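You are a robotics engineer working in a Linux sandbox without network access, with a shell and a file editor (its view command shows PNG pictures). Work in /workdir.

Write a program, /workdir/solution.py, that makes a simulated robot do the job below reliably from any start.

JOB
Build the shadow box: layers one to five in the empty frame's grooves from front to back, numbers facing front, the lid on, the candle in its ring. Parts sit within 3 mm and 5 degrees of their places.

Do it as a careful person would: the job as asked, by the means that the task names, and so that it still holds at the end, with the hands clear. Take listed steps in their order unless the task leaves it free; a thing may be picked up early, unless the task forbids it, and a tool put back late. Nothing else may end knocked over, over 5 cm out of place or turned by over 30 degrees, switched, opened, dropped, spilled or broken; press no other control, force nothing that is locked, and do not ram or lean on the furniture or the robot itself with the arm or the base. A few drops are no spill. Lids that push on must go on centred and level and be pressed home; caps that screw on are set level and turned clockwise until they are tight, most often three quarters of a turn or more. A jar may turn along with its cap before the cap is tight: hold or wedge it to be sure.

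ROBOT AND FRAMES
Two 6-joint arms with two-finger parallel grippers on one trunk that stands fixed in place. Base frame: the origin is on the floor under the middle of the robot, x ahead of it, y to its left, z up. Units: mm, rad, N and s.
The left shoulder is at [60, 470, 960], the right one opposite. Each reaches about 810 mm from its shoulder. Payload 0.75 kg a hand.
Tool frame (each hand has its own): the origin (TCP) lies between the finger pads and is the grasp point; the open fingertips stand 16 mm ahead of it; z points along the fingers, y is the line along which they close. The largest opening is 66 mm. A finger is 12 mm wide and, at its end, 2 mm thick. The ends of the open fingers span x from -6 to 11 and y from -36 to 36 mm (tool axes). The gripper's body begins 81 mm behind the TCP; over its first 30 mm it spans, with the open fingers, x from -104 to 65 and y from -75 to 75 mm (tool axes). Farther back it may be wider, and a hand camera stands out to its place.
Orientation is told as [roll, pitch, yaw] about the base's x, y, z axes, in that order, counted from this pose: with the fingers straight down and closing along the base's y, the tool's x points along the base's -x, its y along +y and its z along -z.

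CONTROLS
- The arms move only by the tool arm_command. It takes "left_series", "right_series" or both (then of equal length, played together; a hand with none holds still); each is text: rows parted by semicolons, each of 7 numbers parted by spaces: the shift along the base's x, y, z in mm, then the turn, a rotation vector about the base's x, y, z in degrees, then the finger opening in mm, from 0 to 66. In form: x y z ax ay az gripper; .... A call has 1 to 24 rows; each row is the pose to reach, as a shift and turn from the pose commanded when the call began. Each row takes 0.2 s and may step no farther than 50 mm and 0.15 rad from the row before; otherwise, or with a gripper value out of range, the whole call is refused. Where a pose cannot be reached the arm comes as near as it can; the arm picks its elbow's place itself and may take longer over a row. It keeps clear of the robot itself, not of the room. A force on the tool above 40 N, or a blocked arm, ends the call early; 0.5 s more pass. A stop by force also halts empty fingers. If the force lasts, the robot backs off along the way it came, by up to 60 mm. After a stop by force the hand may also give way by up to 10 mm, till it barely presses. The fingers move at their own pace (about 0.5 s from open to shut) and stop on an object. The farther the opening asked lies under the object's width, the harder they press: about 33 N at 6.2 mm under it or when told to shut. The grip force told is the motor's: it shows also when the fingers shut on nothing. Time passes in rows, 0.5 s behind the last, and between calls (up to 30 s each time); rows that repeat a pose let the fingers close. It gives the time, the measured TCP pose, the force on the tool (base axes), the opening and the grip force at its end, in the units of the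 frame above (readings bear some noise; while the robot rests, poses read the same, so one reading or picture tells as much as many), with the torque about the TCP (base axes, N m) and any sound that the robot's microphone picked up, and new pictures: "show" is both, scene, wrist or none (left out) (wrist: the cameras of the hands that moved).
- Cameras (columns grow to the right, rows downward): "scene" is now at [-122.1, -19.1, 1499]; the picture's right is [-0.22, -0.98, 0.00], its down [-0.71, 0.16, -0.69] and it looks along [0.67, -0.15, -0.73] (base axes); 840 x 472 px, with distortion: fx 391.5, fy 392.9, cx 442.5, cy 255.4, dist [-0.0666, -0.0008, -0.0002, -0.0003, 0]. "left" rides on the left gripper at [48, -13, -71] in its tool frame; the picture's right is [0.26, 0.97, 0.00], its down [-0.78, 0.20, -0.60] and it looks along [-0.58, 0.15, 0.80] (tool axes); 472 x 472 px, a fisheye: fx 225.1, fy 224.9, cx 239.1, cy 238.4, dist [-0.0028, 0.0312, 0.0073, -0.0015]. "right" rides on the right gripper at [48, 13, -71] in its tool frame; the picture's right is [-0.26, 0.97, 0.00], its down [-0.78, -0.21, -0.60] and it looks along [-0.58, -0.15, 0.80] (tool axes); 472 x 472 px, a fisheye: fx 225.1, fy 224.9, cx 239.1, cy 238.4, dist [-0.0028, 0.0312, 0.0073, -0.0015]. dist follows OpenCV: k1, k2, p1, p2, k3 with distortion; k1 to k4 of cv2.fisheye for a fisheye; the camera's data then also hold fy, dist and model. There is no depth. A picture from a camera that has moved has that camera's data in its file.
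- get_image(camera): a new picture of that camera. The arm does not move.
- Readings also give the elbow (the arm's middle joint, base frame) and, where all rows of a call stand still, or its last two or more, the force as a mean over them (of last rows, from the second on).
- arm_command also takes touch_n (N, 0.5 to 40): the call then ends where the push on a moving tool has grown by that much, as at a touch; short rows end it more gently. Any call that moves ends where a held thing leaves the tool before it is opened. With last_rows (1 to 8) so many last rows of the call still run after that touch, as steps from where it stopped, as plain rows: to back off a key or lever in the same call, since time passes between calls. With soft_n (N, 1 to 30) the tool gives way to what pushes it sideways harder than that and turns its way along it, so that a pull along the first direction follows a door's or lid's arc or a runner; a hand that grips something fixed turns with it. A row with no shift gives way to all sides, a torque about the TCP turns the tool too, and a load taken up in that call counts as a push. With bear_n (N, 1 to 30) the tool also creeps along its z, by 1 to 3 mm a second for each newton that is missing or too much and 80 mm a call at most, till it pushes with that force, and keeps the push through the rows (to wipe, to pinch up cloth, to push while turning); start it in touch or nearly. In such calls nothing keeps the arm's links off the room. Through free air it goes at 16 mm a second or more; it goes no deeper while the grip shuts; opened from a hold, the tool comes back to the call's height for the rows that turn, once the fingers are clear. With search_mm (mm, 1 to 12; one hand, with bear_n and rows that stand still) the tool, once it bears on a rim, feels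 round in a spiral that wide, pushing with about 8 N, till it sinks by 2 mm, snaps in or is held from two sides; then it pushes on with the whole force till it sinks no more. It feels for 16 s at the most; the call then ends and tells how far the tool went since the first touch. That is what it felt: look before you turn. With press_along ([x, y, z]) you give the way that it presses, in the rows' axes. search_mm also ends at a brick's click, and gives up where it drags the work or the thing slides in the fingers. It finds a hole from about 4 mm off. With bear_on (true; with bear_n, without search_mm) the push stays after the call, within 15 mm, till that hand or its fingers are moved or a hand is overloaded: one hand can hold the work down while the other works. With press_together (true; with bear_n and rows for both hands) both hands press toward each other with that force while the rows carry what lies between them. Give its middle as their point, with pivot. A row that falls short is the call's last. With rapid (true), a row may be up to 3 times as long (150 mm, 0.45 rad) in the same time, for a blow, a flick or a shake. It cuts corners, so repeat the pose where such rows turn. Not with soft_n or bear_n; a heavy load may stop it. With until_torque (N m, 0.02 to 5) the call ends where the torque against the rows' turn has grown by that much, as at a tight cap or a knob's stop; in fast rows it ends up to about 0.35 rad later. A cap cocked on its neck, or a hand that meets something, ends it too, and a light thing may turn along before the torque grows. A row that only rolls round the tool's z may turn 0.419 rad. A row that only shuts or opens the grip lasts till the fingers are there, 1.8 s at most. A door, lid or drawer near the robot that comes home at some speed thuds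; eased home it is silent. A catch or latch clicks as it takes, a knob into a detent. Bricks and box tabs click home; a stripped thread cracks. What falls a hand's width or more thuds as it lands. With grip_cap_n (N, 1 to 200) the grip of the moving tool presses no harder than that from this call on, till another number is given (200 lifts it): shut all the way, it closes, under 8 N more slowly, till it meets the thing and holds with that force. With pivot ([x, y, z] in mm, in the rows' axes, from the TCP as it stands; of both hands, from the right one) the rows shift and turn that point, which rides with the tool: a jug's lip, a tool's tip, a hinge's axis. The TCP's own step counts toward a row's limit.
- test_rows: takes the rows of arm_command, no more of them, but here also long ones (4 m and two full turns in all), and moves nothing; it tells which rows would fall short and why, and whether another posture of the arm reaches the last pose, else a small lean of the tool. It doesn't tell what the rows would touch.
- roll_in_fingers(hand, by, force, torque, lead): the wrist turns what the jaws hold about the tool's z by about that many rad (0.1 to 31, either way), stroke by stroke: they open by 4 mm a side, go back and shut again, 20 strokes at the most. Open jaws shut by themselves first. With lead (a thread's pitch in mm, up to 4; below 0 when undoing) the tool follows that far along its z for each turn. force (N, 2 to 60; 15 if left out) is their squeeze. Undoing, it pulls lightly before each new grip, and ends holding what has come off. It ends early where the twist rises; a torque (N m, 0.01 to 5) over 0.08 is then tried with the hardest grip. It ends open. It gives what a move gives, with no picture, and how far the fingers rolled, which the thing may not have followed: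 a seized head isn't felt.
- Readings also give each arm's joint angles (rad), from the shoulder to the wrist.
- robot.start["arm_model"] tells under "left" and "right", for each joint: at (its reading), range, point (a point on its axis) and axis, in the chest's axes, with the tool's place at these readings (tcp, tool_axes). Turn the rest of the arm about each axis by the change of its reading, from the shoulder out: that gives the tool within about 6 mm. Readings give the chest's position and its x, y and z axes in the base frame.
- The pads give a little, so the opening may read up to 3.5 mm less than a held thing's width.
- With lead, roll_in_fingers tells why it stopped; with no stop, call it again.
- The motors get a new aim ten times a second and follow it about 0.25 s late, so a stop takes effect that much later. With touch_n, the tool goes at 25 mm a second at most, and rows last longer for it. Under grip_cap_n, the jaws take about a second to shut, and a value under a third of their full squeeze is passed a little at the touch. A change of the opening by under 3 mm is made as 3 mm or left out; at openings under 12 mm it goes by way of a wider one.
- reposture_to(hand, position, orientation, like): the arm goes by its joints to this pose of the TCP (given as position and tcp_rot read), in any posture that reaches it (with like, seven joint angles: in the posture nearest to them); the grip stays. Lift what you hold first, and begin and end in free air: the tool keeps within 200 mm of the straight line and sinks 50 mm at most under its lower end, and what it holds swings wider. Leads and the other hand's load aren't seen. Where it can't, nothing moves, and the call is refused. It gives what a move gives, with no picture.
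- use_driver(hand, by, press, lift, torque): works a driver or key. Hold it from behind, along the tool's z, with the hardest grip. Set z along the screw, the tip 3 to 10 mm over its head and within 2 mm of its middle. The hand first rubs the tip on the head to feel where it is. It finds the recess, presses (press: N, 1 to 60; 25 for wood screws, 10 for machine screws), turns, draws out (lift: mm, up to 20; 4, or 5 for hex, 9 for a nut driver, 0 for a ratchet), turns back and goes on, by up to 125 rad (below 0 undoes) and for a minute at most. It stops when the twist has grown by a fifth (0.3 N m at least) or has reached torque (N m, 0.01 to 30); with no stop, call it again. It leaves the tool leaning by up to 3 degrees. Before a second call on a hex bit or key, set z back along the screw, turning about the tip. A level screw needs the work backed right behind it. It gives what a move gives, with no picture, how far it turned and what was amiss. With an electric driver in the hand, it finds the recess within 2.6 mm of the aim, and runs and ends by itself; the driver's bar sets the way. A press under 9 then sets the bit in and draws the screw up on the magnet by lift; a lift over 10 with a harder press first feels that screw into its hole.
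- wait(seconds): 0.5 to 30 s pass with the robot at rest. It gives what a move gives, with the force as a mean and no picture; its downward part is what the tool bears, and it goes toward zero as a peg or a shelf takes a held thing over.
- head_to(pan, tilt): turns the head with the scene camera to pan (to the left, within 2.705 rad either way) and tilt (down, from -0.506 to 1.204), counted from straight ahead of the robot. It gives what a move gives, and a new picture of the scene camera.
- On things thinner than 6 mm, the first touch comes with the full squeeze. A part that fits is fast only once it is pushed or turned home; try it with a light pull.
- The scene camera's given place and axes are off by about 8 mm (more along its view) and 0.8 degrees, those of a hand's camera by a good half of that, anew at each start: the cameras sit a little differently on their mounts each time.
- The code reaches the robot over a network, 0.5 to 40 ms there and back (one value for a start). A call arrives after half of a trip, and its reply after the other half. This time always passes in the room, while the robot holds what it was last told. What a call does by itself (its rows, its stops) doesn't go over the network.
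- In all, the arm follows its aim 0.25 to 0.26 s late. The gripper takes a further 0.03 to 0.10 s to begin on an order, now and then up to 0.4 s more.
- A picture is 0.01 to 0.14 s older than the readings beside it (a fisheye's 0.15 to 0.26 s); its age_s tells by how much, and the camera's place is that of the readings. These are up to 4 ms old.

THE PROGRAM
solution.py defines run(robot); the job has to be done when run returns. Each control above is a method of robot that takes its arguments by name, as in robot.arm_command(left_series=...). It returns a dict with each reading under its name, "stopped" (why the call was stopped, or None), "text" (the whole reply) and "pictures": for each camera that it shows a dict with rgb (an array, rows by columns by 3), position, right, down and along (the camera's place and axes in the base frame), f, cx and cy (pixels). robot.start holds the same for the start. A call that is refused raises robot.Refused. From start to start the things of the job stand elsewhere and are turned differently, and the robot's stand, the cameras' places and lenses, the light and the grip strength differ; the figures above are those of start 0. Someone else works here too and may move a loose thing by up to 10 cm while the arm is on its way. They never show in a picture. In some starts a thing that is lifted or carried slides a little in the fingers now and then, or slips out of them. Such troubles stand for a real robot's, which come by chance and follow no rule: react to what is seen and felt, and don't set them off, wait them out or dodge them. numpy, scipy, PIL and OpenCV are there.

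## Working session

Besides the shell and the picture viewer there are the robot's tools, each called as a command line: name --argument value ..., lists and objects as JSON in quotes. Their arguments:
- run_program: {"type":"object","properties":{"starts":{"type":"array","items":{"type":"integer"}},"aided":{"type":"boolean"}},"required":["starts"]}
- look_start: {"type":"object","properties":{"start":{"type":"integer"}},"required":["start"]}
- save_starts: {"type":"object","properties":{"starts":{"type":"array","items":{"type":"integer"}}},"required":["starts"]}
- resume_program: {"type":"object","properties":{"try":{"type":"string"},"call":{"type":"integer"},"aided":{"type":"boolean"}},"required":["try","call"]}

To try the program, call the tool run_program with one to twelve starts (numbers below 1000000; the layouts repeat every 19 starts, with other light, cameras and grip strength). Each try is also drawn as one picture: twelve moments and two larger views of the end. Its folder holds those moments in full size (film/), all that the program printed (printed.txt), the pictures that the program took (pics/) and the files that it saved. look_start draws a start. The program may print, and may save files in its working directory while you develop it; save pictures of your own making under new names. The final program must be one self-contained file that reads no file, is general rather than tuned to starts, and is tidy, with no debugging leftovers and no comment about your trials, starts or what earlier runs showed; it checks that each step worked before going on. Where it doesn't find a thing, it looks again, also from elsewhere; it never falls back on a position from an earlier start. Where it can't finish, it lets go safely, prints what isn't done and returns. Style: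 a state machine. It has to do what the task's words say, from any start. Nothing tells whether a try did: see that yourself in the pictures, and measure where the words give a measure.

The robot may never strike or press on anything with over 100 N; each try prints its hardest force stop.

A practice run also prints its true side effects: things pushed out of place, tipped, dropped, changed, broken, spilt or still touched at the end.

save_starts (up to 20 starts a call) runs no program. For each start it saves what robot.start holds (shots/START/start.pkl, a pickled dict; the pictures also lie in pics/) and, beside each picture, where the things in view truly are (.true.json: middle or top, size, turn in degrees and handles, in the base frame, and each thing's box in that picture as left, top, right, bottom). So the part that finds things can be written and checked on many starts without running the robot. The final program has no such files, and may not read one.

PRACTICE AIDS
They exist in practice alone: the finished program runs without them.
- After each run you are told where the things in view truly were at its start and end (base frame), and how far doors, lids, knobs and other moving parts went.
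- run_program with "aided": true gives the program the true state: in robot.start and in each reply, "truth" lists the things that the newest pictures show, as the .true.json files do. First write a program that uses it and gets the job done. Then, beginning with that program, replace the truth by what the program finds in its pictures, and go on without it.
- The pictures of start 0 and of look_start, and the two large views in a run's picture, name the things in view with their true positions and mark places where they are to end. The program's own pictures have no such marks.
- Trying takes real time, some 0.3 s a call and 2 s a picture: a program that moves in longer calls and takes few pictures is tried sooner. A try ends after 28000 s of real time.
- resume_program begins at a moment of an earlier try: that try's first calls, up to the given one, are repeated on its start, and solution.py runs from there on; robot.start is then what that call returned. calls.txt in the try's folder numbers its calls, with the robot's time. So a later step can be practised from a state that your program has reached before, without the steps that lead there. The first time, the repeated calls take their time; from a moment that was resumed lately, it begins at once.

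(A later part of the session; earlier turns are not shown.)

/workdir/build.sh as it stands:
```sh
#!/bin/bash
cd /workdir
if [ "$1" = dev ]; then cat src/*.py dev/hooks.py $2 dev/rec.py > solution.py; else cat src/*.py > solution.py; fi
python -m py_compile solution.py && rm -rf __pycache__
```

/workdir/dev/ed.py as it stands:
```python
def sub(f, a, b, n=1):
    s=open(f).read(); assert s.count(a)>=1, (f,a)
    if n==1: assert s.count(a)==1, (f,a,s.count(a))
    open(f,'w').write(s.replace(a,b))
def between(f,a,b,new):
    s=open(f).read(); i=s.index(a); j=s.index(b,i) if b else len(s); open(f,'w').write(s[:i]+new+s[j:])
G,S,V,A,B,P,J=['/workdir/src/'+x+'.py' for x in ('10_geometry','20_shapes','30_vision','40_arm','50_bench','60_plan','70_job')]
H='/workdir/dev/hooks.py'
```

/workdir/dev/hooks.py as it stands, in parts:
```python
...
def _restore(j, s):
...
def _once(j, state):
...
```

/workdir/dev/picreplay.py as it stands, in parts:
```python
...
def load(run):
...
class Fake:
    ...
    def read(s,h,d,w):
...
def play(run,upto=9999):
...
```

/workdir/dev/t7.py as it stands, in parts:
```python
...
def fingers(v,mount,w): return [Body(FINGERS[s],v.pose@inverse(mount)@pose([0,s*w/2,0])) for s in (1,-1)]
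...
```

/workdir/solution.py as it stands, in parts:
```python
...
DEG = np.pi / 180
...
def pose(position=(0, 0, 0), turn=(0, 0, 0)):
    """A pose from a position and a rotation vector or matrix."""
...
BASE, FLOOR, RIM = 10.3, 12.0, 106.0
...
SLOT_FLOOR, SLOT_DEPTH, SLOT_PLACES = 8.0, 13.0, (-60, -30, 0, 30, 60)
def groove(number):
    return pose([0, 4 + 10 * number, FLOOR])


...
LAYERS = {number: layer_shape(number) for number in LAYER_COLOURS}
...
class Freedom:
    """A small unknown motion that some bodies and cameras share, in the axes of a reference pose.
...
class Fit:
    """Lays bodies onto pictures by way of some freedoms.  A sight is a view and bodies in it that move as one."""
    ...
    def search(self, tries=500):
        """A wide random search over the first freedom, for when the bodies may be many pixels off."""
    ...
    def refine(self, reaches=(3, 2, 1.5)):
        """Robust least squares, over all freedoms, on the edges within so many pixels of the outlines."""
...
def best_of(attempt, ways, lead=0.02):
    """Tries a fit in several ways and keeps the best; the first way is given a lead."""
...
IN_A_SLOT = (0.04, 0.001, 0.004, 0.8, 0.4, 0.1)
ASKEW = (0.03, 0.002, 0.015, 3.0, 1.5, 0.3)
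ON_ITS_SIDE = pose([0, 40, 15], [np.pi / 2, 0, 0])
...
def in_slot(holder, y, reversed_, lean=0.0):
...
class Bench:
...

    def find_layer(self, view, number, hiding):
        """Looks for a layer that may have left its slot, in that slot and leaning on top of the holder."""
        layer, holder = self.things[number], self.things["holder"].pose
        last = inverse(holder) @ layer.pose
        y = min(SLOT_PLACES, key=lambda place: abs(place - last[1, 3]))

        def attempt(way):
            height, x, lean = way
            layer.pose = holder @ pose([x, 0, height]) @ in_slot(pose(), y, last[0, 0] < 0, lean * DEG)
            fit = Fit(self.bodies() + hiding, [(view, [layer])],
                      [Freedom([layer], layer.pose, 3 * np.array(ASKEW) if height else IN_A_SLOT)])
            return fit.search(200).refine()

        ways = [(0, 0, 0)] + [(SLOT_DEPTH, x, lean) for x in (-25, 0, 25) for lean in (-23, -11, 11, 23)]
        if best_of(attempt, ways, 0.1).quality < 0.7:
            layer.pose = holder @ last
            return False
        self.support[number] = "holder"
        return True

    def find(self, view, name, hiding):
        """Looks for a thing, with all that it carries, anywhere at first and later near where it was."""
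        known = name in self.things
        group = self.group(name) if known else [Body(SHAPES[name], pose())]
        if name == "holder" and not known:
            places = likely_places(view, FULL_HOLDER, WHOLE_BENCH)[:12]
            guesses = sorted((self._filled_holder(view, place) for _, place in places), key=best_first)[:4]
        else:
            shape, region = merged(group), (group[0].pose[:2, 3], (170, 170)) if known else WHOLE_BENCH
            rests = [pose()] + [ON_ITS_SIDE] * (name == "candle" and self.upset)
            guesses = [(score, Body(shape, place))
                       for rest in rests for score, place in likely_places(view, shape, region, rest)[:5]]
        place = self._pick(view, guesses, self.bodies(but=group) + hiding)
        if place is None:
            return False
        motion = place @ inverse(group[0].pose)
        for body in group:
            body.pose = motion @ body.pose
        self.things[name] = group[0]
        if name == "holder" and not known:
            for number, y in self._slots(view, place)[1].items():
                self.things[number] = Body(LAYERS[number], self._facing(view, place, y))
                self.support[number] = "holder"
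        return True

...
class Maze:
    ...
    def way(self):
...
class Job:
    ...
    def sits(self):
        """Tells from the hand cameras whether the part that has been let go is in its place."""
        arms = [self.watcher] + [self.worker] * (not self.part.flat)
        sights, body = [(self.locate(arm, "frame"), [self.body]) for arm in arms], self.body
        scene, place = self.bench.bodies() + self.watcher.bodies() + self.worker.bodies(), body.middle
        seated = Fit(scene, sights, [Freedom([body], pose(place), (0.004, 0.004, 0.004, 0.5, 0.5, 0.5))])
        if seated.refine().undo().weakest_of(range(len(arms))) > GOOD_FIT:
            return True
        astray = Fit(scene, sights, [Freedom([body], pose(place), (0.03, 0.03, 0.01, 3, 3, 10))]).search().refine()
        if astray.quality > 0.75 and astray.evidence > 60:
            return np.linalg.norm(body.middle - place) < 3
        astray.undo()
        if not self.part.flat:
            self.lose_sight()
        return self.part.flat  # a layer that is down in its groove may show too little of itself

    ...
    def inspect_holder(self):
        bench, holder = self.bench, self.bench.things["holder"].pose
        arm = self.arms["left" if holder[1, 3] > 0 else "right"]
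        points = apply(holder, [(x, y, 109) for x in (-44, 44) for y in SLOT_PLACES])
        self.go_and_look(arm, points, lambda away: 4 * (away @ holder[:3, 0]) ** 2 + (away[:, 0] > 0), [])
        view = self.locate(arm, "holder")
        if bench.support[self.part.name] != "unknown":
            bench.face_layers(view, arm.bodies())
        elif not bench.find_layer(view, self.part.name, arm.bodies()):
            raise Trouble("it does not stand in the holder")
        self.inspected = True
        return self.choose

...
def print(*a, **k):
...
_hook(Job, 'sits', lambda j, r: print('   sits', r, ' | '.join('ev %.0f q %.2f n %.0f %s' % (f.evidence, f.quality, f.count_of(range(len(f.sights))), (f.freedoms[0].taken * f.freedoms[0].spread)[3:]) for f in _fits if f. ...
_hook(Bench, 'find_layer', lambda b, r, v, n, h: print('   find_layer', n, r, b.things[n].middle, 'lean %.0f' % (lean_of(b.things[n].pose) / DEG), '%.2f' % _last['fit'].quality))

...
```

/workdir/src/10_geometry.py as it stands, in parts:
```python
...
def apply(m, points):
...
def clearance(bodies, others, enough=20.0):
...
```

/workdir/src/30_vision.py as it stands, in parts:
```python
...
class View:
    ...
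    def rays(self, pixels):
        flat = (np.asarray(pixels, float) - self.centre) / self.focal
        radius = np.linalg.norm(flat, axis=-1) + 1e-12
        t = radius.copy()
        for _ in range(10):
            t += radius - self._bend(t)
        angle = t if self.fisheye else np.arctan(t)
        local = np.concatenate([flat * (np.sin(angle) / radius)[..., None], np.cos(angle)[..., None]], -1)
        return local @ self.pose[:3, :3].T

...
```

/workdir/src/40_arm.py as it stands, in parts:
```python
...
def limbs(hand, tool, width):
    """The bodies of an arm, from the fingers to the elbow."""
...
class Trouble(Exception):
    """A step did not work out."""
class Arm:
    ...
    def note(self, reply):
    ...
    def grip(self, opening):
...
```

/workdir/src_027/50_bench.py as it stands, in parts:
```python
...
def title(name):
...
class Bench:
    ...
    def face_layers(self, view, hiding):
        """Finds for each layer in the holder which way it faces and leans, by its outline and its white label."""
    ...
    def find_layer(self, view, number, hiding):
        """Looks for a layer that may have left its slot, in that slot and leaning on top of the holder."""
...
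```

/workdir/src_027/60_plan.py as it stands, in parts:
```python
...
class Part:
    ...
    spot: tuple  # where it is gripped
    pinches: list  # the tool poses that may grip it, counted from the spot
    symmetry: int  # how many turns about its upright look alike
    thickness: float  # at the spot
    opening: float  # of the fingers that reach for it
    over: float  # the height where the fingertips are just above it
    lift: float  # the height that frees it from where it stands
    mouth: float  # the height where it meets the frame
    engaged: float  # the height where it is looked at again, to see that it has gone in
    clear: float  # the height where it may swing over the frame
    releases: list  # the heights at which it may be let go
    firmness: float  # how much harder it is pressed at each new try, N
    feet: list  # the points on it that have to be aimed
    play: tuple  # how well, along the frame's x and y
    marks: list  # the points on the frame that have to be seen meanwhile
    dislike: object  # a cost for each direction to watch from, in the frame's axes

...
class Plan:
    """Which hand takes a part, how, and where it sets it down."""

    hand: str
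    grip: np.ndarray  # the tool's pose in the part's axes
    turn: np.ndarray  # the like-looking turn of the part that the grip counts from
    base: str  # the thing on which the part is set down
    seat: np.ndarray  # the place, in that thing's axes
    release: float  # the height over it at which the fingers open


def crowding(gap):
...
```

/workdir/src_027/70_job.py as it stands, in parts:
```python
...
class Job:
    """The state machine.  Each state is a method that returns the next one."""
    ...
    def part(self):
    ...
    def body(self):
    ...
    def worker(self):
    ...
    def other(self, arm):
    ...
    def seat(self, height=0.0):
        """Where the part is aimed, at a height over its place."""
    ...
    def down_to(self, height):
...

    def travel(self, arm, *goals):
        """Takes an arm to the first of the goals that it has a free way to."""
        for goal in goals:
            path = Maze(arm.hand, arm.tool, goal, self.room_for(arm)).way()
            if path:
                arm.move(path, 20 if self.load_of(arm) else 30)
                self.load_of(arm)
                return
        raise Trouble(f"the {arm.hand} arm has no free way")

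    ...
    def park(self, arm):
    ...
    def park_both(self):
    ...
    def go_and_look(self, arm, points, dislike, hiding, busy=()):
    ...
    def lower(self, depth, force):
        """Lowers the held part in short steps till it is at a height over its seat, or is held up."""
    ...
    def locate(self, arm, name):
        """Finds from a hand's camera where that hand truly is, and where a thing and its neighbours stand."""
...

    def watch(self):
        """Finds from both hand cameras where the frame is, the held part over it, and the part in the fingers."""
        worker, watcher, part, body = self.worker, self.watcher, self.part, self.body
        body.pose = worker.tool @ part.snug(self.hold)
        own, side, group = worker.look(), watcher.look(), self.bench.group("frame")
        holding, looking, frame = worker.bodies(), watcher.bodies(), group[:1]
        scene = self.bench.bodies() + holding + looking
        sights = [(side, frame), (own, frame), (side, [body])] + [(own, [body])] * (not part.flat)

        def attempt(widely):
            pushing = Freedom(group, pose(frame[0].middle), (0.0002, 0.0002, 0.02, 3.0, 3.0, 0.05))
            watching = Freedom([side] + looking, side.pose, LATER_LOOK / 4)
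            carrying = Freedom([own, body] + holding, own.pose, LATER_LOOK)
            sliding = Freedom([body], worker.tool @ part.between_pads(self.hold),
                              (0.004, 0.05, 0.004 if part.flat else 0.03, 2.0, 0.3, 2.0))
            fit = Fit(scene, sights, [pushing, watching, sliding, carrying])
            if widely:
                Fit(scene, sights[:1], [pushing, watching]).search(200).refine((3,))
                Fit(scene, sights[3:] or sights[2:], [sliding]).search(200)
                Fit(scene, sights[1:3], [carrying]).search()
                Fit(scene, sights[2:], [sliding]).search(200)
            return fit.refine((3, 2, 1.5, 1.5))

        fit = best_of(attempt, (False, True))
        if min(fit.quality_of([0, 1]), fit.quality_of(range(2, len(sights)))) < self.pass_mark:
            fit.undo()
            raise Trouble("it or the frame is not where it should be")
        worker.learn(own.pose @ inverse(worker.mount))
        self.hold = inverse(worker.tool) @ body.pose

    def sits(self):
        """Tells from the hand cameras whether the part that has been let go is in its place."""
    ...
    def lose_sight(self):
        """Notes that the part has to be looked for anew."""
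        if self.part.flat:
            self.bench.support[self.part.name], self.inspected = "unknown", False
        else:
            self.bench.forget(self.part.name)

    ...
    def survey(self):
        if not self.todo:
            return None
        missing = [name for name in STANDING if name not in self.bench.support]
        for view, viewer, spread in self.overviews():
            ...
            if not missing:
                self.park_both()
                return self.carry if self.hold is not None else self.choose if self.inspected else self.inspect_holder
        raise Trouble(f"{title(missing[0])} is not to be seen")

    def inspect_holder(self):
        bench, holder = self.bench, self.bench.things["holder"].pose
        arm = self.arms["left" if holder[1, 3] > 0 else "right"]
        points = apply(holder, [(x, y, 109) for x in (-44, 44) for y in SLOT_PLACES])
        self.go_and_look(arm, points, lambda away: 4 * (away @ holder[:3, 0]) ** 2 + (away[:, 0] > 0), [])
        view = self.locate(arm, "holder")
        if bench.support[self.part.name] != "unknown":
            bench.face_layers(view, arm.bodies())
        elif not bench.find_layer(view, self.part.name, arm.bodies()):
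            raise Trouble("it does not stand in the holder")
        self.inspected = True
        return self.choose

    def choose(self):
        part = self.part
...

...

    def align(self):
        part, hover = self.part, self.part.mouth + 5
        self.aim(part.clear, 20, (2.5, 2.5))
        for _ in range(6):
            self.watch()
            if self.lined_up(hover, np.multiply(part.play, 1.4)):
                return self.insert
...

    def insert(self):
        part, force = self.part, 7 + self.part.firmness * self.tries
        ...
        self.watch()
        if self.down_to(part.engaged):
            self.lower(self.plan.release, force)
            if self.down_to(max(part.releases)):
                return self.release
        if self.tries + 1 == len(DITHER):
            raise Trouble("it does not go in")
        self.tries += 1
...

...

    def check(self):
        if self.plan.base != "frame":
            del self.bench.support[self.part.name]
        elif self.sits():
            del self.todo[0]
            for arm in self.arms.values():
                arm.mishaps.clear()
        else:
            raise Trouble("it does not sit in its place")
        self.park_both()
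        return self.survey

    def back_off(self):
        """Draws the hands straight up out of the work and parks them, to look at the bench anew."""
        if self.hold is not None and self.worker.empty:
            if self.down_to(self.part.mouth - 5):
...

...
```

```bash
cd /workdir/dev && python - <<'EOF'
from ed import *
# 1: the depth follows the hold as it now is
sub(J,'''        if self.down_to(part.engaged):
            self.lower(self.plan.release, force)
            if self.down_to(max(part.releases)):
                return self.release
''','''        if self.down_to(part.engaged):
            depth = self.free_depth()
            self.lower(depth, force)
            if self.down_to(max(depth, *part.releases)):
                return self.release
''')
sub(J,'''    def travel(self, arm, *goals):
''','''    def free_depth(self):
        """The height down to which the hand has room to let go, with the part as it now sits in the fingers."""
        others = self.bench.bodies(but=[self.body])
        for height in range(self.plan.release, self.part.engaged, 2):
            bodies = limbs(self.plan.hand, self.seat(height) @ inverse(self.hold), self.part.thickness + 10)
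            if crowding(clearance(bodies, others)) < np.inf:
                return height
        return self.part.engaged

    def travel(self, arm, *goals):
''')
sub(P,"    engaged: float  #","    engaged: int  #")
sub(P,"    release: float  #","    release: int  #")
# 2: more rounds of lining up
sub(J,'''        for _ in range(6):
            self.watch()
''','''        for _ in range(10):
            self.watch()
''')
# 3: a lost layer is looked for in the frame too
between(J,"    def inspect_holder(self):","    def choose(self):",'''    def inspect_holder(self):
        self.bench.face_layers(*self.look_into("holder"))
        self.inspected = True
        return self.choose

    def seek_layer(self):
        for name in SLOTS:
            if self.bench.find_layer(self.part.name, name, *self.look_into(name)):
                home = self.bench.things["frame"].pose @ self.part.seat
                return self.tick_off if np.linalg.norm((self.body.pose - home)[:3, 3]) < 3 else self.choose
        raise Trouble("it stands neither in the holder nor in the frame")

''')
sub(J,'''                self.park_both()
                return self.carry if self.hold is not None else self.choose if self.inspected else self.inspect_holder
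        raise Trouble(f"{title(missing[0])} is not to be seen")
''','''                break
        else:
            raise Trouble(f"{title(missing[0])} is not to be seen")
        self.park_both()
        if self.hold is not None:
            return self.carry
        if self.bench.support.get(self.part.name) == "unknown":
            return self.seek_layer
        return self.choose if self.inspected else self.inspect_holder
''')
sub(J,'''            self.bench.support[self.part.name], self.inspected = "unknown", False
''','''            self.bench.support[self.part.name] = "unknown"
''')
sub(J,'''    def watch(self):
''','''    def look_into(self, name):
        """A close picture of where the layers' tabs stand in the holder or the frame, and the arm that took it."""
        place = self.bench.things[name].pose
        arm = self.arms["left" if place[1, 3] > 0 else "right"]
        points = apply(place, [(x, y, 112) for x in (-44, 44) for y in SLOTS[name]])
        self.park(self.other(arm))
        self.go_and_look(arm, points, lambda away: 4 * (away @ place[:3, 0]) ** 2 + (away[:, 0] > 0), [])
        return self.locate(arm, name), arm.bodies()

    def watch(self):
''')
between(J,"    def check(self):","    def back_off(self):",'''    def check(self):
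        if self.plan.base != "frame":
            del self.bench.support[self.part.name]
            return self.begin
        if not self.sits():
            raise Trouble("it does not sit in its place")
        return self.tick_off

    def tick_off(self):
        del self.todo[0]
        for arm in self.arms.values():
            arm.mishaps.clear()
        return self.begin

''')
EOF
grep -n "SLOT_PLACES\|groove(\|park_both" ../src/*.py
```

```text
../src/20_shapes.py:17:SLOT_FLOOR, SLOT_DEPTH, SLOT_PLACES = 8.0, 13.0, (-60, -30, 0, 30, 60)
../src/20_shapes.py:20:def groove(number):
../src/20_shapes.py:67:FULL_HOLDER = Shape(HOLDER.solids + [box((-59, 59), (y - 3, y + 3), (20, 98), ANY_LAYER) for y in SLOT_PLACES])
../src/50_bench.py:107:        y = min(SLOT_PLACES, key=lambda place: abs(place - last[1, 3]))
../src/50_bench.py:176:                         for y in SLOT_PLACES])
../src/50_bench.py:179:        return shares[rows, slots].mean(), {number: SLOT_PLACES[slot] for number, slot in zip(LAYER_COLOURS, slots)}
../src/60_plan.py:64:    Part(number, groove(number), spot=(tab_place(number), 0, 103),
../src/70_job.py:148:    def park_both(self):
../src/70_job.py:275:        self.park_both()
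../src/70_job.py:415:        self.park_both()
```

```bash
cd /workdir/dev && python - <<'EOF'
from ed import *
between(J,"    def check(self):","    def back_off(self):",'''    def check(self):
        if self.plan.base != "frame":
            del self.bench.support[self.part.name]
            return self.withdraw
        if not self.sits():
            raise Trouble("it does not sit in its place")
        return self.tick_off

    def tick_off(self):
        del self.todo[0]
        for arm in self.arms.values():
            arm.mishaps.clear()
        return self.withdraw

    def withdraw(self):
        self.park_both()
        return self.survey

''')
sub(J,'''        seated = Fit(scene, sights, [Freedom([body], pose(place), (0.004, 0.004, 0.004, 0.5, 0.5, 0.5))])
''','''        seated = Fit(scene, sights, [Freedom([body], pose(place), SEATED)])
''')
sub(J,'''"""A close picture of where the layers' tabs stand in the holder or the frame, and the arm that took it."""''','''"""A close picture of the layers' tabs in the holder or the frame, and the bodies of the arm that took it."""''')
sub(J,"        for name in SLOTS:\n",'        for name in ("holder", "frame"):\n')
sub(J,"for x in (-44, 44) for y in SLOTS[name]])",'for x in (-44, 44)\n                               for y in (SLOT_PLACES if name == "holder" else GROOVE_PLACES)])')
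sub(J,"(x, y, 112) for x in","(x, y, 109) for x in")
sub(S,'''SLOT_FLOOR, SLOT_DEPTH,''','''GROOVE_PLACES = (14, 24, 34, 44, 54)
SLOT_FLOOR, SLOT_DEPTH,''')
sub(S,"pose([0, 4 + 10 * number, FLOOR])","pose([0, GROOVE_PLACES[number - 1], FLOOR])")
sub(B,"ASKEW = (","SEATED = (0.004, 0.004, 0.004, 0.5, 0.5, 0.5)\nASKEW = (")
between(B,"    def find_layer(","    def find(self",'''    def find_layer(self, number, root, view, hiding):
        """Looks for a lost layer in the frame's free grooves, or in its slot and leaning on top of the holder."""
        layer, place = self.things[number], self.things[root].pose
        last = inverse(place) @ layer.pose
        if root == "frame":
            ways = [(groove(other), SEATED) for other in LAYERS if other >= number]
        else:
            y, reversed_ = min(SLOT_PLACES, key=lambda slot: abs(slot - last[1, 3])), last[0, 0] < 0
            ways = [(in_slot(pose(), y, reversed_), IN_A_SLOT)]
            ways += [(in_slot(pose([x, 0, SLOT_DEPTH]), y, reversed_, lean * DEG), 3 * np.array(ASKEW))
                     for x in (-25, 0, 25) for lean in (-23, -11, 11, 23)]

        def attempt(way):
            layer.pose = place @ way[0]
            fit = Fit(self.bodies() + hiding, [(view, [layer])], [Freedom([layer], layer.pose, way[1])])
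            return fit.search(200).refine()

        if best_of(attempt, ways, 0.1).quality < 0.7:
            layer.pose = place @ last
            return False
        self.support[number] = root
        return True

''')
sub(H,"lambda b, r, v, n, h: print('   find_layer', n, r,","lambda b, r, n, root, v, h: print('   find_layer', n, root, r,")
EOF
cat x_drop.py; cd /workdir; ./build.sh; awk 'length>120' solution.py; ls runs | grep -E "^02[4-8]" | tr '\n' ' '; df -h /workdir | tail -1
```

```text
# ---- experiment: let a part go at the first lift, see where it ends
def _drop_run(robot):
    j = Job(robot); rng = np.random.default_rng(int(abs(robot.start['pictures']['scene']['position'][0]) * 1000) + int(robot.start['pictures']['scene']['rgb'].sum()))
    st = j.begin
    while st.__name__ != 'choose': st = st()
    for name in ('candle', [1, 2, 3, 4, 5][rng.integers(5)]):
        j.todo = [p for p in PARTS if p.name == name]; st = j.choose
        while st.__name__ != 'lift': st = st()
        h = rng.uniform(35, 60); j.worker.rise(h); j.worker.grip(j.part.thickness + 4.0); j.hold = None
        j.body.pose = j.origin; j.bench.support.pop(name)
        j.worker.rise(80); j.park_both(); r = robot.head_to(pan=0, tilt=.95)
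        _bi.print('DROP', name, round(h), [(t['centre'], t['tilt']) for t in r['truth'] if t['name'] == _TN[name]])
run = _drop_run
024_start104 025_start200 025_start201 025_start202 025_start203 025_start204 025_start205 025_start206 025_start207 025_start208 025_start209 025_start210 025_start211 026_start304 026_start307 026_start308 026_start309 026_start310 026_start311 026_start312 026_start313 026_start315 026_start317 026_start320 026_start322 027_start399 027_start400 027_start401 027_start402 027_start403 027_start404 027_start405 027_start406 027_start407 027_start408 028_start403 028_start406 /dev/vda        252G  5.6G   76G   7% /
```

```bash
cd /workdir/dev && cat > t53.py <<'EOF'
from picreplay import *
import picreplay as pr,io,contextlib
with contextlib.redirect_stdout(io.StringIO()): play('027_start406',128)
s=[s for s in pr._snaps if s['state']=='insert'][-1]; print(s['call'])
pickle.dump((s,Fake('027_start406',0).start),open('/workdir/runs/027_start406/snap97.pkl','wb'))
EOF
OMP_NUM_THREADS=1 python t53.py; sed -n 94,99p ../runs/027_start406/calls.txt
cat > x_406.py <<'EOF'

def _go(robot):
    s, st = __import__('pickle').load(open('/workdir/runs/027_start406/snap97.pkl', 'rb'))
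    robot.start = st; j = Job(robot); state = _restore(j, s); j.todo = j.todo[:2]
    r = robot.wait(seconds=0.5)
    for a in j.arms.values(): a.note(r); a.aim = a.reading
    _once(j, state); j.run()
run = _go
EOF
cd .. && ./build.sh dev dev/x_406.py
```

```text
94 339.4 s get_image
95 345.5 s arm_command
96 345.5 s get_image
97 345.5 s get_image
98 348.2 s arm_command
99 349.3 s arm_commandTraceback (most recent call last):
  File "/workdir/dev/t53.py", line 4, in <module>
    s=[s for s in pr._snaps if s['state']=='insert'][-1]; print(s['call'])
      ~~~~~~~~~~~~~~~~~~~~~~~~~~~~~~~~~~~~~~~~~~~~~~^^^^
IndexError: list index out of range
```

resume_program --try "027_start406" --call 97

```text
start 406: the program ran to its end; ended at 346 s after 0 calls; force stops 0; side effects: sb layer1 is still touched; picture: runs/029_start406/film.png
truly, at the start (base frame, mm): empty shadow frame middle [388.0, -111.0, 802.0], turned -90.0 degrees; green scene layer middle [398.0, 74.0, 813.0], turned -90.0 degrees; red scene layer middle [458.0, 75.0, 813.0], turned -90.0 degrees; teal scene layer middle [338.0, 74.0, 813.0], turned -90.0 degrees; purple scene layer middle [428.0, 75.0, 813.0], turned -90.0 degrees; blue scene layer middle [363.0, 74.0, 813.0], turned -90.0 degrees; shadow frame lid middle [356.0, -288.0, 775.0], turned -90.0 degrees; battery candle middle [456.0, -270.0, 793.0], turned -180.0 degrees; teal project mat middle [396.0, -151.0, 744.0], turned -90.0 degrees; glued sample scene middle [437.0, -462.0, 825.0], turned -90.0 degrees; slotted layer holder middle [395.0, 74.0, 760.0], turned -90.0 degrees; rubber stamp middle [590.0, -340.0, 753.0], turned -84.0 degrees; rubber stamp middle [650.0, -270.0, 753.0], turned -90.0 degrees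; card blank middle [620.0, -100.0, 741.0], turned -86.0 degrees; card scrap middle [580.0, 100.0, 741.0], turned -170.0 degrees
truly, at the end (base frame, mm): empty shadow frame middle [388.0, -111.0, 802.0], turned -90.0 degrees; green scene layer middle [344.0, -111.0, 916.0], turned -90.0 degrees; red scene layer middle [458.0, 75.0, 813.0], turned -90.0 degrees; teal scene layer middle [338.0, 74.0, 813.0], turned -90.0 degrees; purple scene layer middle [428.0, 75.0, 813.0], turned -90.0 degrees; blue scene layer middle [363.0, 74.0, 813.0], turned -90.0 degrees; shadow frame lid middle [356.0, -288.0, 775.0], turned -90.0 degrees; battery candle middle [456.0, -270.0, 793.0], turned -180.0 degrees; teal project mat middle [396.0, -151.0, 744.0], turned -90.0 degrees; slotted layer holder middle [395.0, 74.0, 760.0], turned -90.0 degrees; card blank middle [620.0, -100.0, 741.0], turned -86.0 degrees; card scrap middle [580.0, 100.0, 741.0], turned -170.0 degrees; glued sample scene middle [437.0, -462.0, 825.0], turned -90.0 degrees; rubber stamp middle [590.0, -340.0, 753.0], turned -84.0 degrees; rubber stamp middle [650.0, -270.0, 753.0], turned -90.0 degrees; ink cube middle [690.0, 120.0, 755.0], turned -100.0 degrees
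truly, parts that move: dies drawer slides from 0 (shut) to 304 (open) mm: 0 at the start, 0 to 0 on the way, 0 at the end
END   File "solution.py", line 1883, in run
    else: _run(r)
          ~~~~^^^
  File "solution.py", line 1851, in _go
    s, st = __import__('pickle').load(open('/workdir/runs/027_start406/snap97.pkl', 'rb'))
                                      ~~~~^^^^^^^^^^^^^^^^^^^^^^^^^^^^^^^^^^^^^^^^^^^^^^^
FileNotFoundError: [Errno 2] No such file or directory: '/workdir/runs/027_start406/snap97.pkl'

END 1 calls
```

```bash
cd /workdir/dev && cat > t53.py <<'EOF'
from picreplay import *
import picreplay as pr,io,contextlib,lib,textwrap
src=open('/workdir/src_027/70_job.py').read(); ns={}
exec(textwrap.dedent(src[src.index('    def align(self)'):src.index('    def insert(self)')]),vars(lib),ns); Job.align=ns['align']
with contextlib.redirect_stdout(io.StringIO()): play('027_start406',128)
s=[s for s in pr._snaps if s['state']=='insert'][-1]; print(s['call'])
pickle.dump((s,Fake('027_start406',0).start),open('/workdir/runs/027_start406/snap97.pkl','wb'))
EOF
OMP_NUM_THREADS=1 python t53.py
```

```text
128
```

resume_program --try "027_start406" --call 97

```text
start 406: the program ran to its end; ended at 539 s after 74 calls; force stops 0; side effects: none; picture: runs/030_start406/film.png
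truly, at the start (base frame, mm): empty shadow frame middle [388.0, -111.0, 802.0], turned -90.0 degrees; green scene layer middle [398.0, 74.0, 813.0], turned -90.0 degrees; red scene layer middle [458.0, 75.0, 813.0], turned -90.0 degrees; teal scene layer middle [338.0, 74.0, 813.0], turned -90.0 degrees; purple scene layer middle [428.0, 75.0, 813.0], turned -90.0 degrees; blue scene layer middle [363.0, 74.0, 813.0], turned -90.0 degrees; shadow frame lid middle [356.0, -288.0, 775.0], turned -90.0 degrees; battery candle middle [456.0, -270.0, 793.0], turned -180.0 degrees; teal project mat middle [396.0, -151.0, 744.0], turned -90.0 degrees; glued sample scene middle [437.0, -462.0, 825.0], turned -90.0 degrees; slotted layer holder middle [395.0, 74.0, 760.0], turned -90.0 degrees; rubber stamp middle [590.0, -340.0, 753.0], turned -84.0 degrees; rubber stamp middle [650.0, -270.0, 753.0], turned -90.0 degrees; card blank middle [620.0, -100.0, 741.0], turned -86.0 degrees; card scrap middle [580.0, 100.0, 741.0], turned -170.0 degrees
truly, at the end (base frame, mm): empty shadow frame middle [388.0, -111.0, 802.0], turned -90.0 degrees; green scene layer middle [345.0, -110.0, 817.0], turned -90.0 degrees; red scene layer middle [354.0, -110.0, 817.0], turned -90.0 degrees; teal scene layer middle [338.0, 74.0, 813.0], turned -90.0 degrees; purple scene layer middle [428.0, 75.0, 813.0], turned -90.0 degrees; blue scene layer middle [363.0, 74.0, 813.0], turned -90.0 degrees; shadow frame lid middle [356.0, -288.0, 775.0], turned -90.0 degrees; battery candle middle [456.0, -270.0, 793.0], turned -180.0 degrees; glued sample scene middle [437.0, -462.0, 825.0], turned -90.0 degrees
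END 75 calls
```

```bash
cd /workdir && head -14 runs/030_start406/log.txt
cat > dev/x_lose.py <<'EOF'

# ---- experiment: the fingers lose some layers just over the frame
_insert = Job.insert
_lost = set()
def _ins2(j):
    n = j.part.name
    if n in (1, 3, 4, 5) and n not in _lost:
        _lost.add(n)
        if n == 3:
            keep = j.plan; j.plan = replace(keep, seat=groove(4)); j.align(); j.plan = keep
        j.worker.grip(5.0); j.worker.grip(0.0)
        raise Trouble("(test) lost")
    return _insert(j)
_ins2.__name__ = 'insert'
Job.insert = _ins2
EOF
./build.sh dev dev/x_lose.py
```

```text
[1 0s] insert 1
   [8] watch q [91, 85, 93] n [344, 129, 218] feet [ 0.6 -0.9 54.7] rot [ 0.1 -1.2 -0.1] hold [-4.6 -0.   6.2] [  0.  -22.3  -0.1]
   inserted to 37.1 [-1.3 -1.4 37.1] Fz 0.8 release
[10 3s] release 1
   grip left 12.0 -> 11.5
[12 3s] check 1
   reg mat 0.94 frame 0.81 lid 0.92 candle 0.89 holder 0.78 cam [ 0.   0.2 -0.2 -1.1  0.3  0.2]
   sits True ev 84 q 0.95 n 88 [-0.3  0.5  0.3]
[13 5s] tick_off 1
[13 5s] withdraw 2
   grip left 66.0 -> 66.1
[19 6s] survey 2
   reg mat 0.97 sample 0.93 frame 0.77 lid 0.98 holder 0.81 cam [-0.3  0.2 -0.1 -0.2 -4.3 13.1]
   find candle False False False
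```

run_program --starts '[102,104,22,403]' --aided true

```text
start 102: the program ran to its end; ended at 343 s after 88 calls; force stops 0; side effects: none; picture: runs/031_start102/film.png
truly, at the start (base frame, mm): empty shadow frame middle [388.0, -111.0, 802.0], turned -90.0 degrees; green scene layer middle [398.0, 74.0, 813.0], turned -90.0 degrees; red scene layer middle [458.0, 75.0, 813.0], turned -90.0 degrees; teal scene layer middle [338.0, 74.0, 813.0], turned -90.0 degrees; purple scene layer middle [428.0, 75.0, 813.0], turned -90.0 degrees; blue scene layer middle [363.0, 74.0, 813.0], turned -90.0 degrees; shadow frame lid middle [356.0, -288.0, 775.0], turned -90.0 degrees; battery candle middle [456.0, -270.0, 793.0], turned -180.0 degrees; slotted layer holder middle [395.0, 74.0, 760.0], turned -90.0 degrees; teal project mat middle [396.0, -151.0, 744.0], turned -90.0 degrees; card scrap middle [580.0, 100.0, 741.0], turned -170.0 degrees; glued sample scene middle [437.0, -462.0, 825.0], turned -90.0 degrees; card blank middle [620.0, -100.0, 741.0], turned -86.0 degrees; card blank middle [610.0, 260.0, 741.0], turned -91.0 degrees; ink cube middle [690.0, 120.0, 755.0], turned -100.0 degrees
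truly, at the end (base frame, mm): empty shadow frame middle [388.0, -111.0, 802.0], turned -90.0 degrees; green scene layer middle [344.0, -110.0, 817.0], turned -90.0 degrees; red scene layer middle [458.0, 75.0, 813.0], turned -90.0 degrees; teal scene layer middle [338.0, 74.0, 813.0], turned -90.0 degrees; purple scene layer middle [428.0, 74.0, 813.0], turned -90.0 degrees; blue scene layer middle [363.0, 74.0, 813.0], turned -90.0 degrees; shadow frame lid middle [356.0, -288.0, 775.0], turned -90.0 degrees; battery candle middle [456.0, -270.0, 793.0], turned -180.0 degrees; glued sample scene middle [437.0, -462.0, 825.0], turned -90.0 degrees
truly, parts that move: dies drawer slides from 0 (shut) to 304 (open) mm: 0 at the start, 0 to 0 on the way, 0 at the end
Trouble with layer 1: (test) lost
Trouble with layer 1: it stands neither in the holder nor in the frame
Trouble with layer 1: no grip reaches both places
Trouble with layer 1: no grip reaches both places
Trouble with layer 1: no grip reaches both places
Trouble with layer 1: no grip reaches both places
Trouble with layer 1: no grip reaches both places
Trouble with layer 1: no grip reaches both places
Trouble with layer 1: no grip reaches both places
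Not done: layer 1, layer 2, layer 3, layer 4, layer 5, the lid, the candle
END 89 calls

start 104: the program ran to its end; ended at 1070 s after 339 calls; force stops 0; side effects: none; picture: runs/031_start104/film.png
truly, at the start (base frame, mm): empty shadow frame middle [292.0, 136.0, 802.0], turned -90.0 degrees; green scene layer middle [301.0, 322.0, 813.0], turned -90.0 degrees; red scene layer middle [361.0, 322.0, 813.0], turned -90.0 degrees; teal scene layer middle [241.0, 321.0, 813.0], turned -90.0 degrees; purple scene layer middle [331.0, 322.0, 813.0], turned -90.0 degrees; blue scene layer middle [265.0, 321.0, 813.0], turned -90.0 degrees; shadow frame lid middle [261.0, -41.0, 775.0], turned -90.0 degrees; battery candle middle [361.0, -23.0, 793.0], turned -180.0 degrees; teal project mat middle [300.0, 97.0, 744.0], turned -90.0 degrees; glued sample scene middle [343.0, -215.0, 825.0], turned -90.0 degrees; slotted layer holder middle [298.0, 322.0, 760.0], turned -90.0 degrees; card blank middle [510.0, 460.0, 741.0], turned -91.0 degrees; card scrap middle [480.0, 300.0, 741.0], turned -170.0 degrees; card blank middle [520.0, 100.0, 741.0], turned -86.0 degrees; rubber stamp middle [490.0, -140.0, 753.0], turned -84.0 degrees; rubber stamp middle [550.0, -70.0, 753.0], turned -90.0 degrees
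truly, at the end (base frame, mm): empty shadow frame middle [292.0, 137.0, 802.0], turned -89.0 degrees; green scene layer middle [248.0, 137.0, 817.0], turned -89.0 degrees; red scene layer middle [259.0, 137.0, 817.0], turned -89.0 degrees; teal scene layer middle [268.0, 137.0, 817.0], turned -89.0 degrees; purple scene layer middle [278.0, 136.0, 817.0], turned -89.0 degrees; blue scene layer middle [288.0, 133.0, 890.0], turned -89.0 degrees; shadow frame lid middle [261.0, -41.0, 775.0], turned -90.0 degrees; battery candle middle [361.0, -23.0, 793.0], turned -180.0 degrees; slotted layer holder middle [298.0, 321.0, 760.0], turned -90.0 degrees; glued sample scene middle [343.0, -215.0, 825.0], turned -90.0 degrees; card blank middle [510.0, 460.0, 741.0], turned -91.0 degrees; powdered card middle [520.0, -470.0, 741.0], turned -92.0 degrees; card blank middle [510.0, 620.0, 741.0], turned -88.0 degrees; card scrap middle [480.0, 300.0, 741.0], turned -170.0 degrees; card base middle [520.0, -640.0, 741.0], turned -87.0 degrees; envelope middle [510.0, -290.0, 741.0], turned -88.0 degrees
Trouble with layer 1: (test) lost
Trouble with layer 3: (test) lost
Trouble with layer 4: (test) lost
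Trouble with layer 5: (test) lost
Trouble with layer 5: it stands neither in the holder nor in the frame
Trouble with layer 5: it stands neither in the holder nor in the frame
Trouble with layer 5: it stands neither in the holder nor in the frame
Trouble with layer 5: it stands neither in the holder nor in the frame
Trouble with layer 5: it stands neither in the holder nor in the frame
Trouble with layer 5: it stands neither in the holder nor in the frame
Trouble with layer 5: it stands neither in the holder nor in the frame
Trouble with layer 5: it stands neither in the holder nor in the frame
Not done: layer 5, the lid, the candle
END 340 calls

start 22: the program ran to its end; ended at 584 s after 152 calls; force stops 0; side effects: none; picture: runs/031_start22/film.png
truly, at the start (base frame, mm): empty shadow frame middle [318.0, -116.0, 802.0], turned 133.0 degrees; green scene layer middle [351.0, 63.0, 813.0], turned -89.0 degrees; red scene layer middle [411.0, 63.0, 813.0], turned -89.0 degrees; teal scene layer middle [291.0, 62.0, 813.0], turned -89.0 degrees; purple scene layer middle [381.0, 63.0, 813.0], turned -89.0 degrees; blue scene layer middle [316.0, 62.0, 813.0], turned -89.0 degrees; shadow frame lid middle [312.0, -300.0, 775.0], turned -89.0 degrees; battery candle middle [405.0, -298.0, 793.0], turned -179.0 degrees; slotted layer holder middle [348.0, 63.0, 760.0], turned -89.0 degrees; glued sample scene middle [395.0, -474.0, 825.0], turned -89.0 degrees; card scrap middle [530.0, 100.0, 741.0], turned -170.0 degrees; teal project mat middle [351.0, -162.0, 744.0], turned -89.0 degrees; rubber stamp middle [540.0, -340.0, 753.0], turned -84.0 degrees; card blank middle [570.0, -100.0, 741.0], turned -86.0 degrees; rubber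 stamp middle [600.0, -270.0, 753.0], turned -90.0 degrees; ink cube middle [640.0, 120.0, 755.0], turned -100.0 degrees
truly, at the end (base frame, mm): empty shadow frame middle [318.0, -116.0, 802.0], turned 133.0 degrees; green scene layer middle [354.0, -90.0, 893.0], turned 133.0 degrees; red scene layer middle [411.0, 63.0, 813.0], turned -89.0 degrees; teal scene layer middle [291.0, 62.0, 813.0], turned -89.0 degrees; purple scene layer middle [381.0, 63.0, 813.0], turned -89.0 degrees; blue scene layer middle [316.0, 62.0, 813.0], turned -89.0 degrees; shadow frame lid middle [312.0, -300.0, 775.0], turned -89.0 degrees; battery candle middle [405.0, -298.0, 793.0], turned -179.0 degrees; glued sample scene middle [395.0, -474.0, 825.0], turned -89.0 degrees; envelope middle [560.0, -490.0, 741.0], turned -88.0 degrees; card blank middle [560.0, 420.0, 741.0], turned -88.0 degrees; rubber stamp middle [540.0, -340.0, 753.0], turned -84.0 degrees; card scrap middle [570.0, 590.0, 741.0], turned -80.0 degrees; powdered card middle [570.0, -670.0, 741.0], turned -92.0 degrees
Trouble with layer 1: (test) lost
Trouble with layer 1: it stands neither in the holder nor in the frame
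Trouble with layer 1: it stands neither in the holder nor in the frame
Trouble with layer 1: it stands neither in the holder nor in the frame
Trouble with layer 1: it stands neither in the holder nor in the frame
Trouble with layer 1: it stands neither in the holder nor in the frame
Trouble with layer 1: it stands neither in the holder nor in the frame
Trouble with layer 1: it stands neither in the holder nor in the frame
Trouble with layer 1: it stands neither in the holder nor in the frame
Not done: layer 1, layer 2, layer 3, layer 4, layer 5, the lid, the candle
END 153 calls

start 403: the program ran to its end; ended at 1318 s after 417 calls; force stops 0; side effects: none; picture: runs/031_start403/film.png
truly, at the start (base frame, mm): empty shadow frame middle [369.0, 41.0, 802.0], turned 99.0 degrees; green scene layer middle [401.0, 212.0, 813.0], turned -91.0 degrees; red scene layer middle [461.0, 211.0, 813.0], turned -91.0 degrees; teal scene layer middle [341.0, 212.0, 813.0], turned -91.0 degrees; purple scene layer middle [431.0, 211.0, 813.0], turned -91.0 degrees; blue scene layer middle [366.0, 212.0, 813.0], turned -91.0 degrees; shadow frame lid middle [354.0, -150.0, 775.0], turned -91.0 degrees; battery candle middle [455.0, -134.0, 793.0], turned 179.0 degrees; teal project mat middle [396.0, -13.0, 744.0], turned -91.0 degrees; slotted layer holder middle [398.0, 212.0, 760.0], turned -91.0 degrees; glued sample scene middle [433.0, -326.0, 825.0], turned -91.0 degrees; card scrap middle [580.0, 250.0, 741.0], turned -170.0 degrees
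truly, at the end (base frame, mm): empty shadow frame middle [369.0, 42.0, 802.0], turned 100.0 degrees; shadow frame lid middle [393.0, 47.0, 874.0], turned -80.0 degrees; battery candle middle [334.0, 36.0, 805.0], turned -170.0 degrees; glued sample scene middle [433.0, -326.0, 825.0], turned -91.0 degrees; slotted layer holder middle [397.0, 212.0, 760.0], turned -91.0 degrees
Trouble with layer 1: the holder is not where it was
Trouble with layer 1: the holder is not where it was
Trouble with layer 1: (test) lost
Trouble with layer 3: (test) lost
Trouble with layer 4: (test) lost
Trouble with layer 5: (test) lost
Trouble with layer 5: it stands neither in the holder nor in the frame
Trouble with layer 5: it stands neither in the holder nor in the frame
Trouble with layer 5: it stands neither in the holder nor in the frame
Trouble with layer 5: it stands neither in the holder nor in the frame
Trouble with layer 5: it stands neither in the holder nor in the frame
END 418 calls
```

```bash
cd /workdir && for s in 102 104 22 403; do echo == $s; grep -B1 -E "find_layer . frame" runs/031_start$s/log.txt | grep -v "^--" | cut -c1-130 | head -24; done
```

```text
== 102
   reg mat 0.82 frame 0.82 candle 0.91 holder 0.71 cam [0.5 0.  0.1 0.9 0.  1.3]
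   find_layer 1 frame False [408.7  68.4 813.6] lean 3 0.68
== 104
   reg mat 0.85 frame 0.86 lid 0.97 candle 1.00 holder 0.80 cam [ 0.   0.2 -0.3 -0.6  0.5 -0.2]
   find_layer 1 frame True [243.9 135.5 817.6] lean 0 0.80
   reg mat 0.88 frame 0.88 lid 0.97 candle 1.00 holder 0.90 cam [ 0.   0.2 -0.3 -0.6 -0.6 -0.8]
   find_layer 3 frame True [275.1 136.4 817.8] lean 0 0.79
   reg mat 0.94 frame 0.89 lid 0.98 candle 1.00 holder 0.91 cam [-0.   0.1 -0.1  0.  -0.1 -0.7]
   find_layer 4 frame True [275.5 135.2 817.9] lean 0 0.84
   reg mat 0.57 frame 0.63 lid 0.98 candle 0.99 holder 0.94 cam [-0.1  0.   0.1  0.3  0.2 -0.6]
   find_layer 5 frame False [262.4 319.7 813.8] lean 3 0.04
   reg mat 0.60 frame 0.66 candle 0.99 holder 0.95 cam [ 0.1 -0.1 -0.1 -0.6 -0.1 -0.8]
   find_layer 5 frame False [262.4 319.7 813.8] lean 3 0.08
   reg mat 0.44 frame 0.66 lid 0.99 candle 1.00 holder 0.99 cam [-0.1  0.3 -0.  -0.3  0.2 -0.3]
   find_layer 5 frame False [262.4 319.7 813.8] lean 3 0.03
   reg mat 0.48 frame 0.65 lid 0.95 holder 0.95 cam [-0.1  0.  -0.   0.1 -0.  -0.2]
   find_layer 5 frame False [262.4 319.7 813.8] lean 3 0.13
   reg mat 0.58 frame 0.65 lid 0.96 candle 1.00 holder 0.99 cam [ 0.2  0.1  0.2  0.1  0.6 -0.8]
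   find_layer 5 frame False [262.4 319.7 813.8] lean 3 0.13
   reg mat 0.49 frame 0.65 lid 0.96 candle 0.98 holder 0.92 cam [-0.3 -0.3  0.1  0.9 -1.   0.1]
   find_layer 5 frame False [262.4 319.7 813.8] lean 3 0.05
   reg mat 1.00 frame 0.69 lid 0.98 candle 0.99 holder 1.00 cam [ 0.1  0.1  0.2 -2.   1.2 -1.1]
   find_layer 5 frame False [262.4 319.7 813.8] lean 3 0.22
   reg mat 0.55 frame 0.64 lid 0.97 candle 1.00 holder 0.96 cam [-0.1 -0.  -0.2  0.9 -0.5 -0.1]
   find_layer 5 frame False [262.4 319.7 813.8] lean 3 0.04
== 22
   reg mat 0.96 frame 0.84 candle 0.97 holder 0.60 cam [ 0.2  0.3 -0.3 -3.5 -0.1 -0.7]
   find_layer 1 frame False [332.1  75.1 813.6] lean 3 0.26
   reg mat 0.79 frame 0.82 lid 0.97 holder 0.61 cam [-0.2 -0.1 -0.2  0.4 -0.7 -0.5]
   find_layer 1 frame False [332.1  75.1 813.6] lean 3 0.32
   reg mat 0.95 frame 0.84 holder 0.66 cam [ 0.1 -0.2  0.4 -0.3  0.   0.1]
   find_layer 1 frame False [332.1  75.1 813.6] lean 3 0.22
   reg mat 0.90 frame 0.81 lid 0.99 holder 0.54 cam [-0.1  0.2 -0.4  0.5 -0.2 -0.5]
   find_layer 1 frame False [332.1  75.1 813.6] lean 3 0.29
   reg mat 0.93 frame 0.84 holder 0.58 cam [-0.2  0.2  0.1 -0.6 -1.3 -1.1]
   find_layer 1 frame False [332.1  75.1 813.6] lean 3 0.36
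   reg mat 0.88 frame 0.86 candle 0.99 holder 0.59 cam [ 0.2  0.  -0.2  1.5  0.8  0.5]
   find_layer 1 frame False [332.1  75.1 813.6] lean 3 0.18
   reg mat 0.98 frame 0.84 lid 0.97 candle 0.99 holder 0.64 cam [ 0.1  0.1 -0.1  0.6  0.   0.4]
   find_layer 1 frame False [332.1  75.1 813.6] lean 3 0.16
   reg mat 0.85 frame 0.78 lid 0.98 holder 0.56 cam [-0.1  0.1  0.  -0.2 -1.1 -0.2]
   find_layer 1 frame False [332.1  75.1 813.6] lean 3 0.27
== 403
   reg mat 0.90 frame 0.84 lid 1.00 candle 0.99 holder 0.75 cam [-0.3  0.2  0.  -0.4  0.8  0.9]
   find_layer 1 frame True [413.3  61.5 817.7] lean 0 0.90
   reg mat 0.89 frame 0.89 lid 1.00 candle 0.98 holder 0.92 cam [ 0.   0.6 -0.1  0.7 -0.4  0. ]
   find_layer 3 frame True [383.4  56.8 817.6] lean 0 0.77
   reg mat 0.92 frame 0.89 lid 0.95 candle 0.98 cam [ 0.   0.1 -0.2  0.7 -2.1 -1.7]
   find_layer 4 frame True [383.6  57.  817.7] lean 0 0.84
   reg mat 0.94 frame 0.94 lid 0.95 candle 0.95 holder 1.00 cam [ 0.2  0.2 -0.  -0.2 -0.7 -0.6]
   find_layer 5 frame False [365.5 224.6 813.9] lean 3 0.66
   reg mat 0.98 frame 0.93 lid 0.98 candle 0.98 cam [ 0.1  0.   0.1 -0.5 -1.4 -1.9]
   find_layer 5 frame False [365.5 224.6 813.9] lean 3 0.57
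   reg mat 0.99 frame 0.87 lid 0.90 holder 0.95 cam [ 0.1  0.4  0.1  0.2 -1.1 -0.7]
   find_layer 5 frame False [365.5 224.6 813.9] lean 3 0.52
   reg mat 0.98 frame 0.91 lid 0.99 candle 1.00 holder 0.98 cam [-0.2  0.6 -0.2 -2.1 -0.7 -0.3]
   find_layer 5 frame False [365.5 224.6 813.9] lean 3 0.54
   reg mat 0.98 frame 0.93 lid 0.99 candle 1.00 holder 0.96 cam [ 0.2  0.3 -0.1  0.5 -1.  -1.1]
   find_layer 5 frame False [365.5 224.6 813.9] lean 3 0.59
   reg mat 0.94 frame 0.93 lid 0.99 candle 0.99 holder 0.92 cam [ 0.1  0.  -0.2 -0.1 -1.3 -0.3]
   find_layer 5 frame True [373.6  54.6 817.8] lean 0 0.70
```

```bash
cd /workdir && cat dev/replay.py; grep -n "seek_layer\|back_off" runs/031_start102/log.txt | head -5;  grep -n "seek_layer\|back_off" runs/031_start22/log.txt | head -4; grep -n "seek_layer\|back_off\|tick_off" runs/031_start403/log.txt | tr '\n' ' '; grep -n "seek_layer\|back_off\|tick_off" runs/031_start104/log.txt | head -16| tr '\n' ' '
```

```text
"""python replay.py RUN [own] calls... : replays a run offline and draws the last fit after each listed call"""
import sys
from lib import *
import lib
class End(BaseException): pass
class Fake:
    class Refused(Exception): pass
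    def __init__(s,run,last=None): s._all=rec(run); s.start=s._all[0][2]; s._log=[s._all[0]]; s.last=last; s.k=0
    def __getattr__(s,name):
        def call(**kw):
            s.k+=1
            if s.k>=len(s._all) or (s.last and s.k>s.last): raise End()
            n,k,r=s._all[s.k]
            if n!=name: print('DIVERGED',s.k,n,name); raise End()
            s._log.append(s._all[s.k])
            if isinstance(r,str): raise s.Refused(r)
            return r
        return call
def load(run,own):
    g={}
    if own: exec(open(f'{lib._here}/../runs/{run}/solution.py').read().split('# ---- dev only: records')[0],g)
    else:
        g=lib.__dict__
        if '_hook' not in g: exec(open(lib._here+'/hooks.py').read(),g)
    return g
def draw(g,fit,s=2,gamma=.8):
    ims={}
    for v,bs in fit.sights: ims[v]=overlay(v,fit.scene,bs,s,gamma,ims.get(v))
    return list(ims.values())
def play(run,calls=(),own=False,s=2,last=None):
    g=load(run,own); r=Fake(run,last or (max(calls) if calls else None)); out={}; fits={}
    def after(f,res,*a,**k):
        if r.k in calls: out[r.k]=draw(g,f,s); fits[r.k]=f
    keep=g['Fit'].refine,g['Fit'].redo
    g['_hook'](g['Fit'],'refine',after); g['_hook'](g['Fit'],'redo',after); job=g['Job'](r)
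    sf=f'{lib._here}/../runs/{run}/snaps.pkl'
    if calls and os.path.exists(sf):
        sn=[x for x in pickle.load(open(sf,'rb')) if x['call']<min(calls)]; sn=[x for x in sn if x['call']==sn[-1]['call']][0]
        r.k=sn['call']; r._log=r._all[:r.k+1]; g['_once'](job,g['_restore'](job,sn))
    try: job.run()
    except End: pass
    except g['Trouble'] as e: print('TROUBLE',e)
    g['Fit'].refine,g['Fit'].redo=keep
    if not os.path.exists(sf): pickle.dump(g['_snaps'],open(sf,'wb'))
    return job,out,fits
if __name__=='__main__':
    own='own' in sys.argv; calls=[int(a) for a in sys.argv[2:] if a.isdigit()]
    job,out,_=play(sys.argv[1],calls,own)
    ims=[i for k in calls for i in out.get(k,[])]
    if ims: sheet(ims,min(2,len(ims)))
43:[36 32s] back_off 1
53:[46 43s] seek_layer 1
59:[57 50s] back_off 1
67:[63 60s] seek_layer 1
72:[67 64s] back_off 1
45:[41 30s] back_off 1
51:[47 33s] seek_layer 1
57:[58 41s] back_off 1
61:[62 43s] seek_layer 1
25:[12 22s] back_off 1 42:[22 31s] back_off 1 80:[57 55s] back_off 1 87:[65 60s] seek_layer 1 92:[70 67s] tick_off 1 132:[114 93s] tick_off 2 177:[156 122s] back_off 3 184:[163 128s] seek_layer 3 224:[209 154s] tick_off 3 259:[241 175s] back_off 4 266:[248 179s] seek_layer 4 271:[253 185s] tick_off 4 305:[284 205s] back_off 5 312:[291 210s] seek_layer 5 318:[296 215s] back_off 5 323:[300 219s] seek_layer 5 329:[305 224s] back_off 5 334:[309 228s] seek_layer 5 340:[314 233s] back_off 5 345:[318 237s] seek_layer 5 351:[323 242s] back_off 5 356:[327 247s] seek_layer 5 362:[332 251s] back_off 5 367:[335 255s] seek_layer 5 372:[340 260s] tick_off 5 413:[376 288s] tick_off lid 455:[412 326s] tick_off candle 43:[35 32s] back_off 1 49:[42 35s] seek_layer 1 54:[47 42s] tick_off 1 93:[93 68s] tick_off 2 134:[131 96s] back_off 3 140:[138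 100s] seek_layer 3 180:[182 130s] tick_off 3 214:[218 153s] back_off 4 220:[226 157s] seek_layer 4 225:[231 162s] tick_off 4 258:[263 182s] back_off 5 264:[270 186s] seek_layer 5 270:[275 193s] back_off 5 274:[279 195s] seek_layer 5 280:[284 201s] back_off 5 284:[287 203s] seek_layer 5 
```

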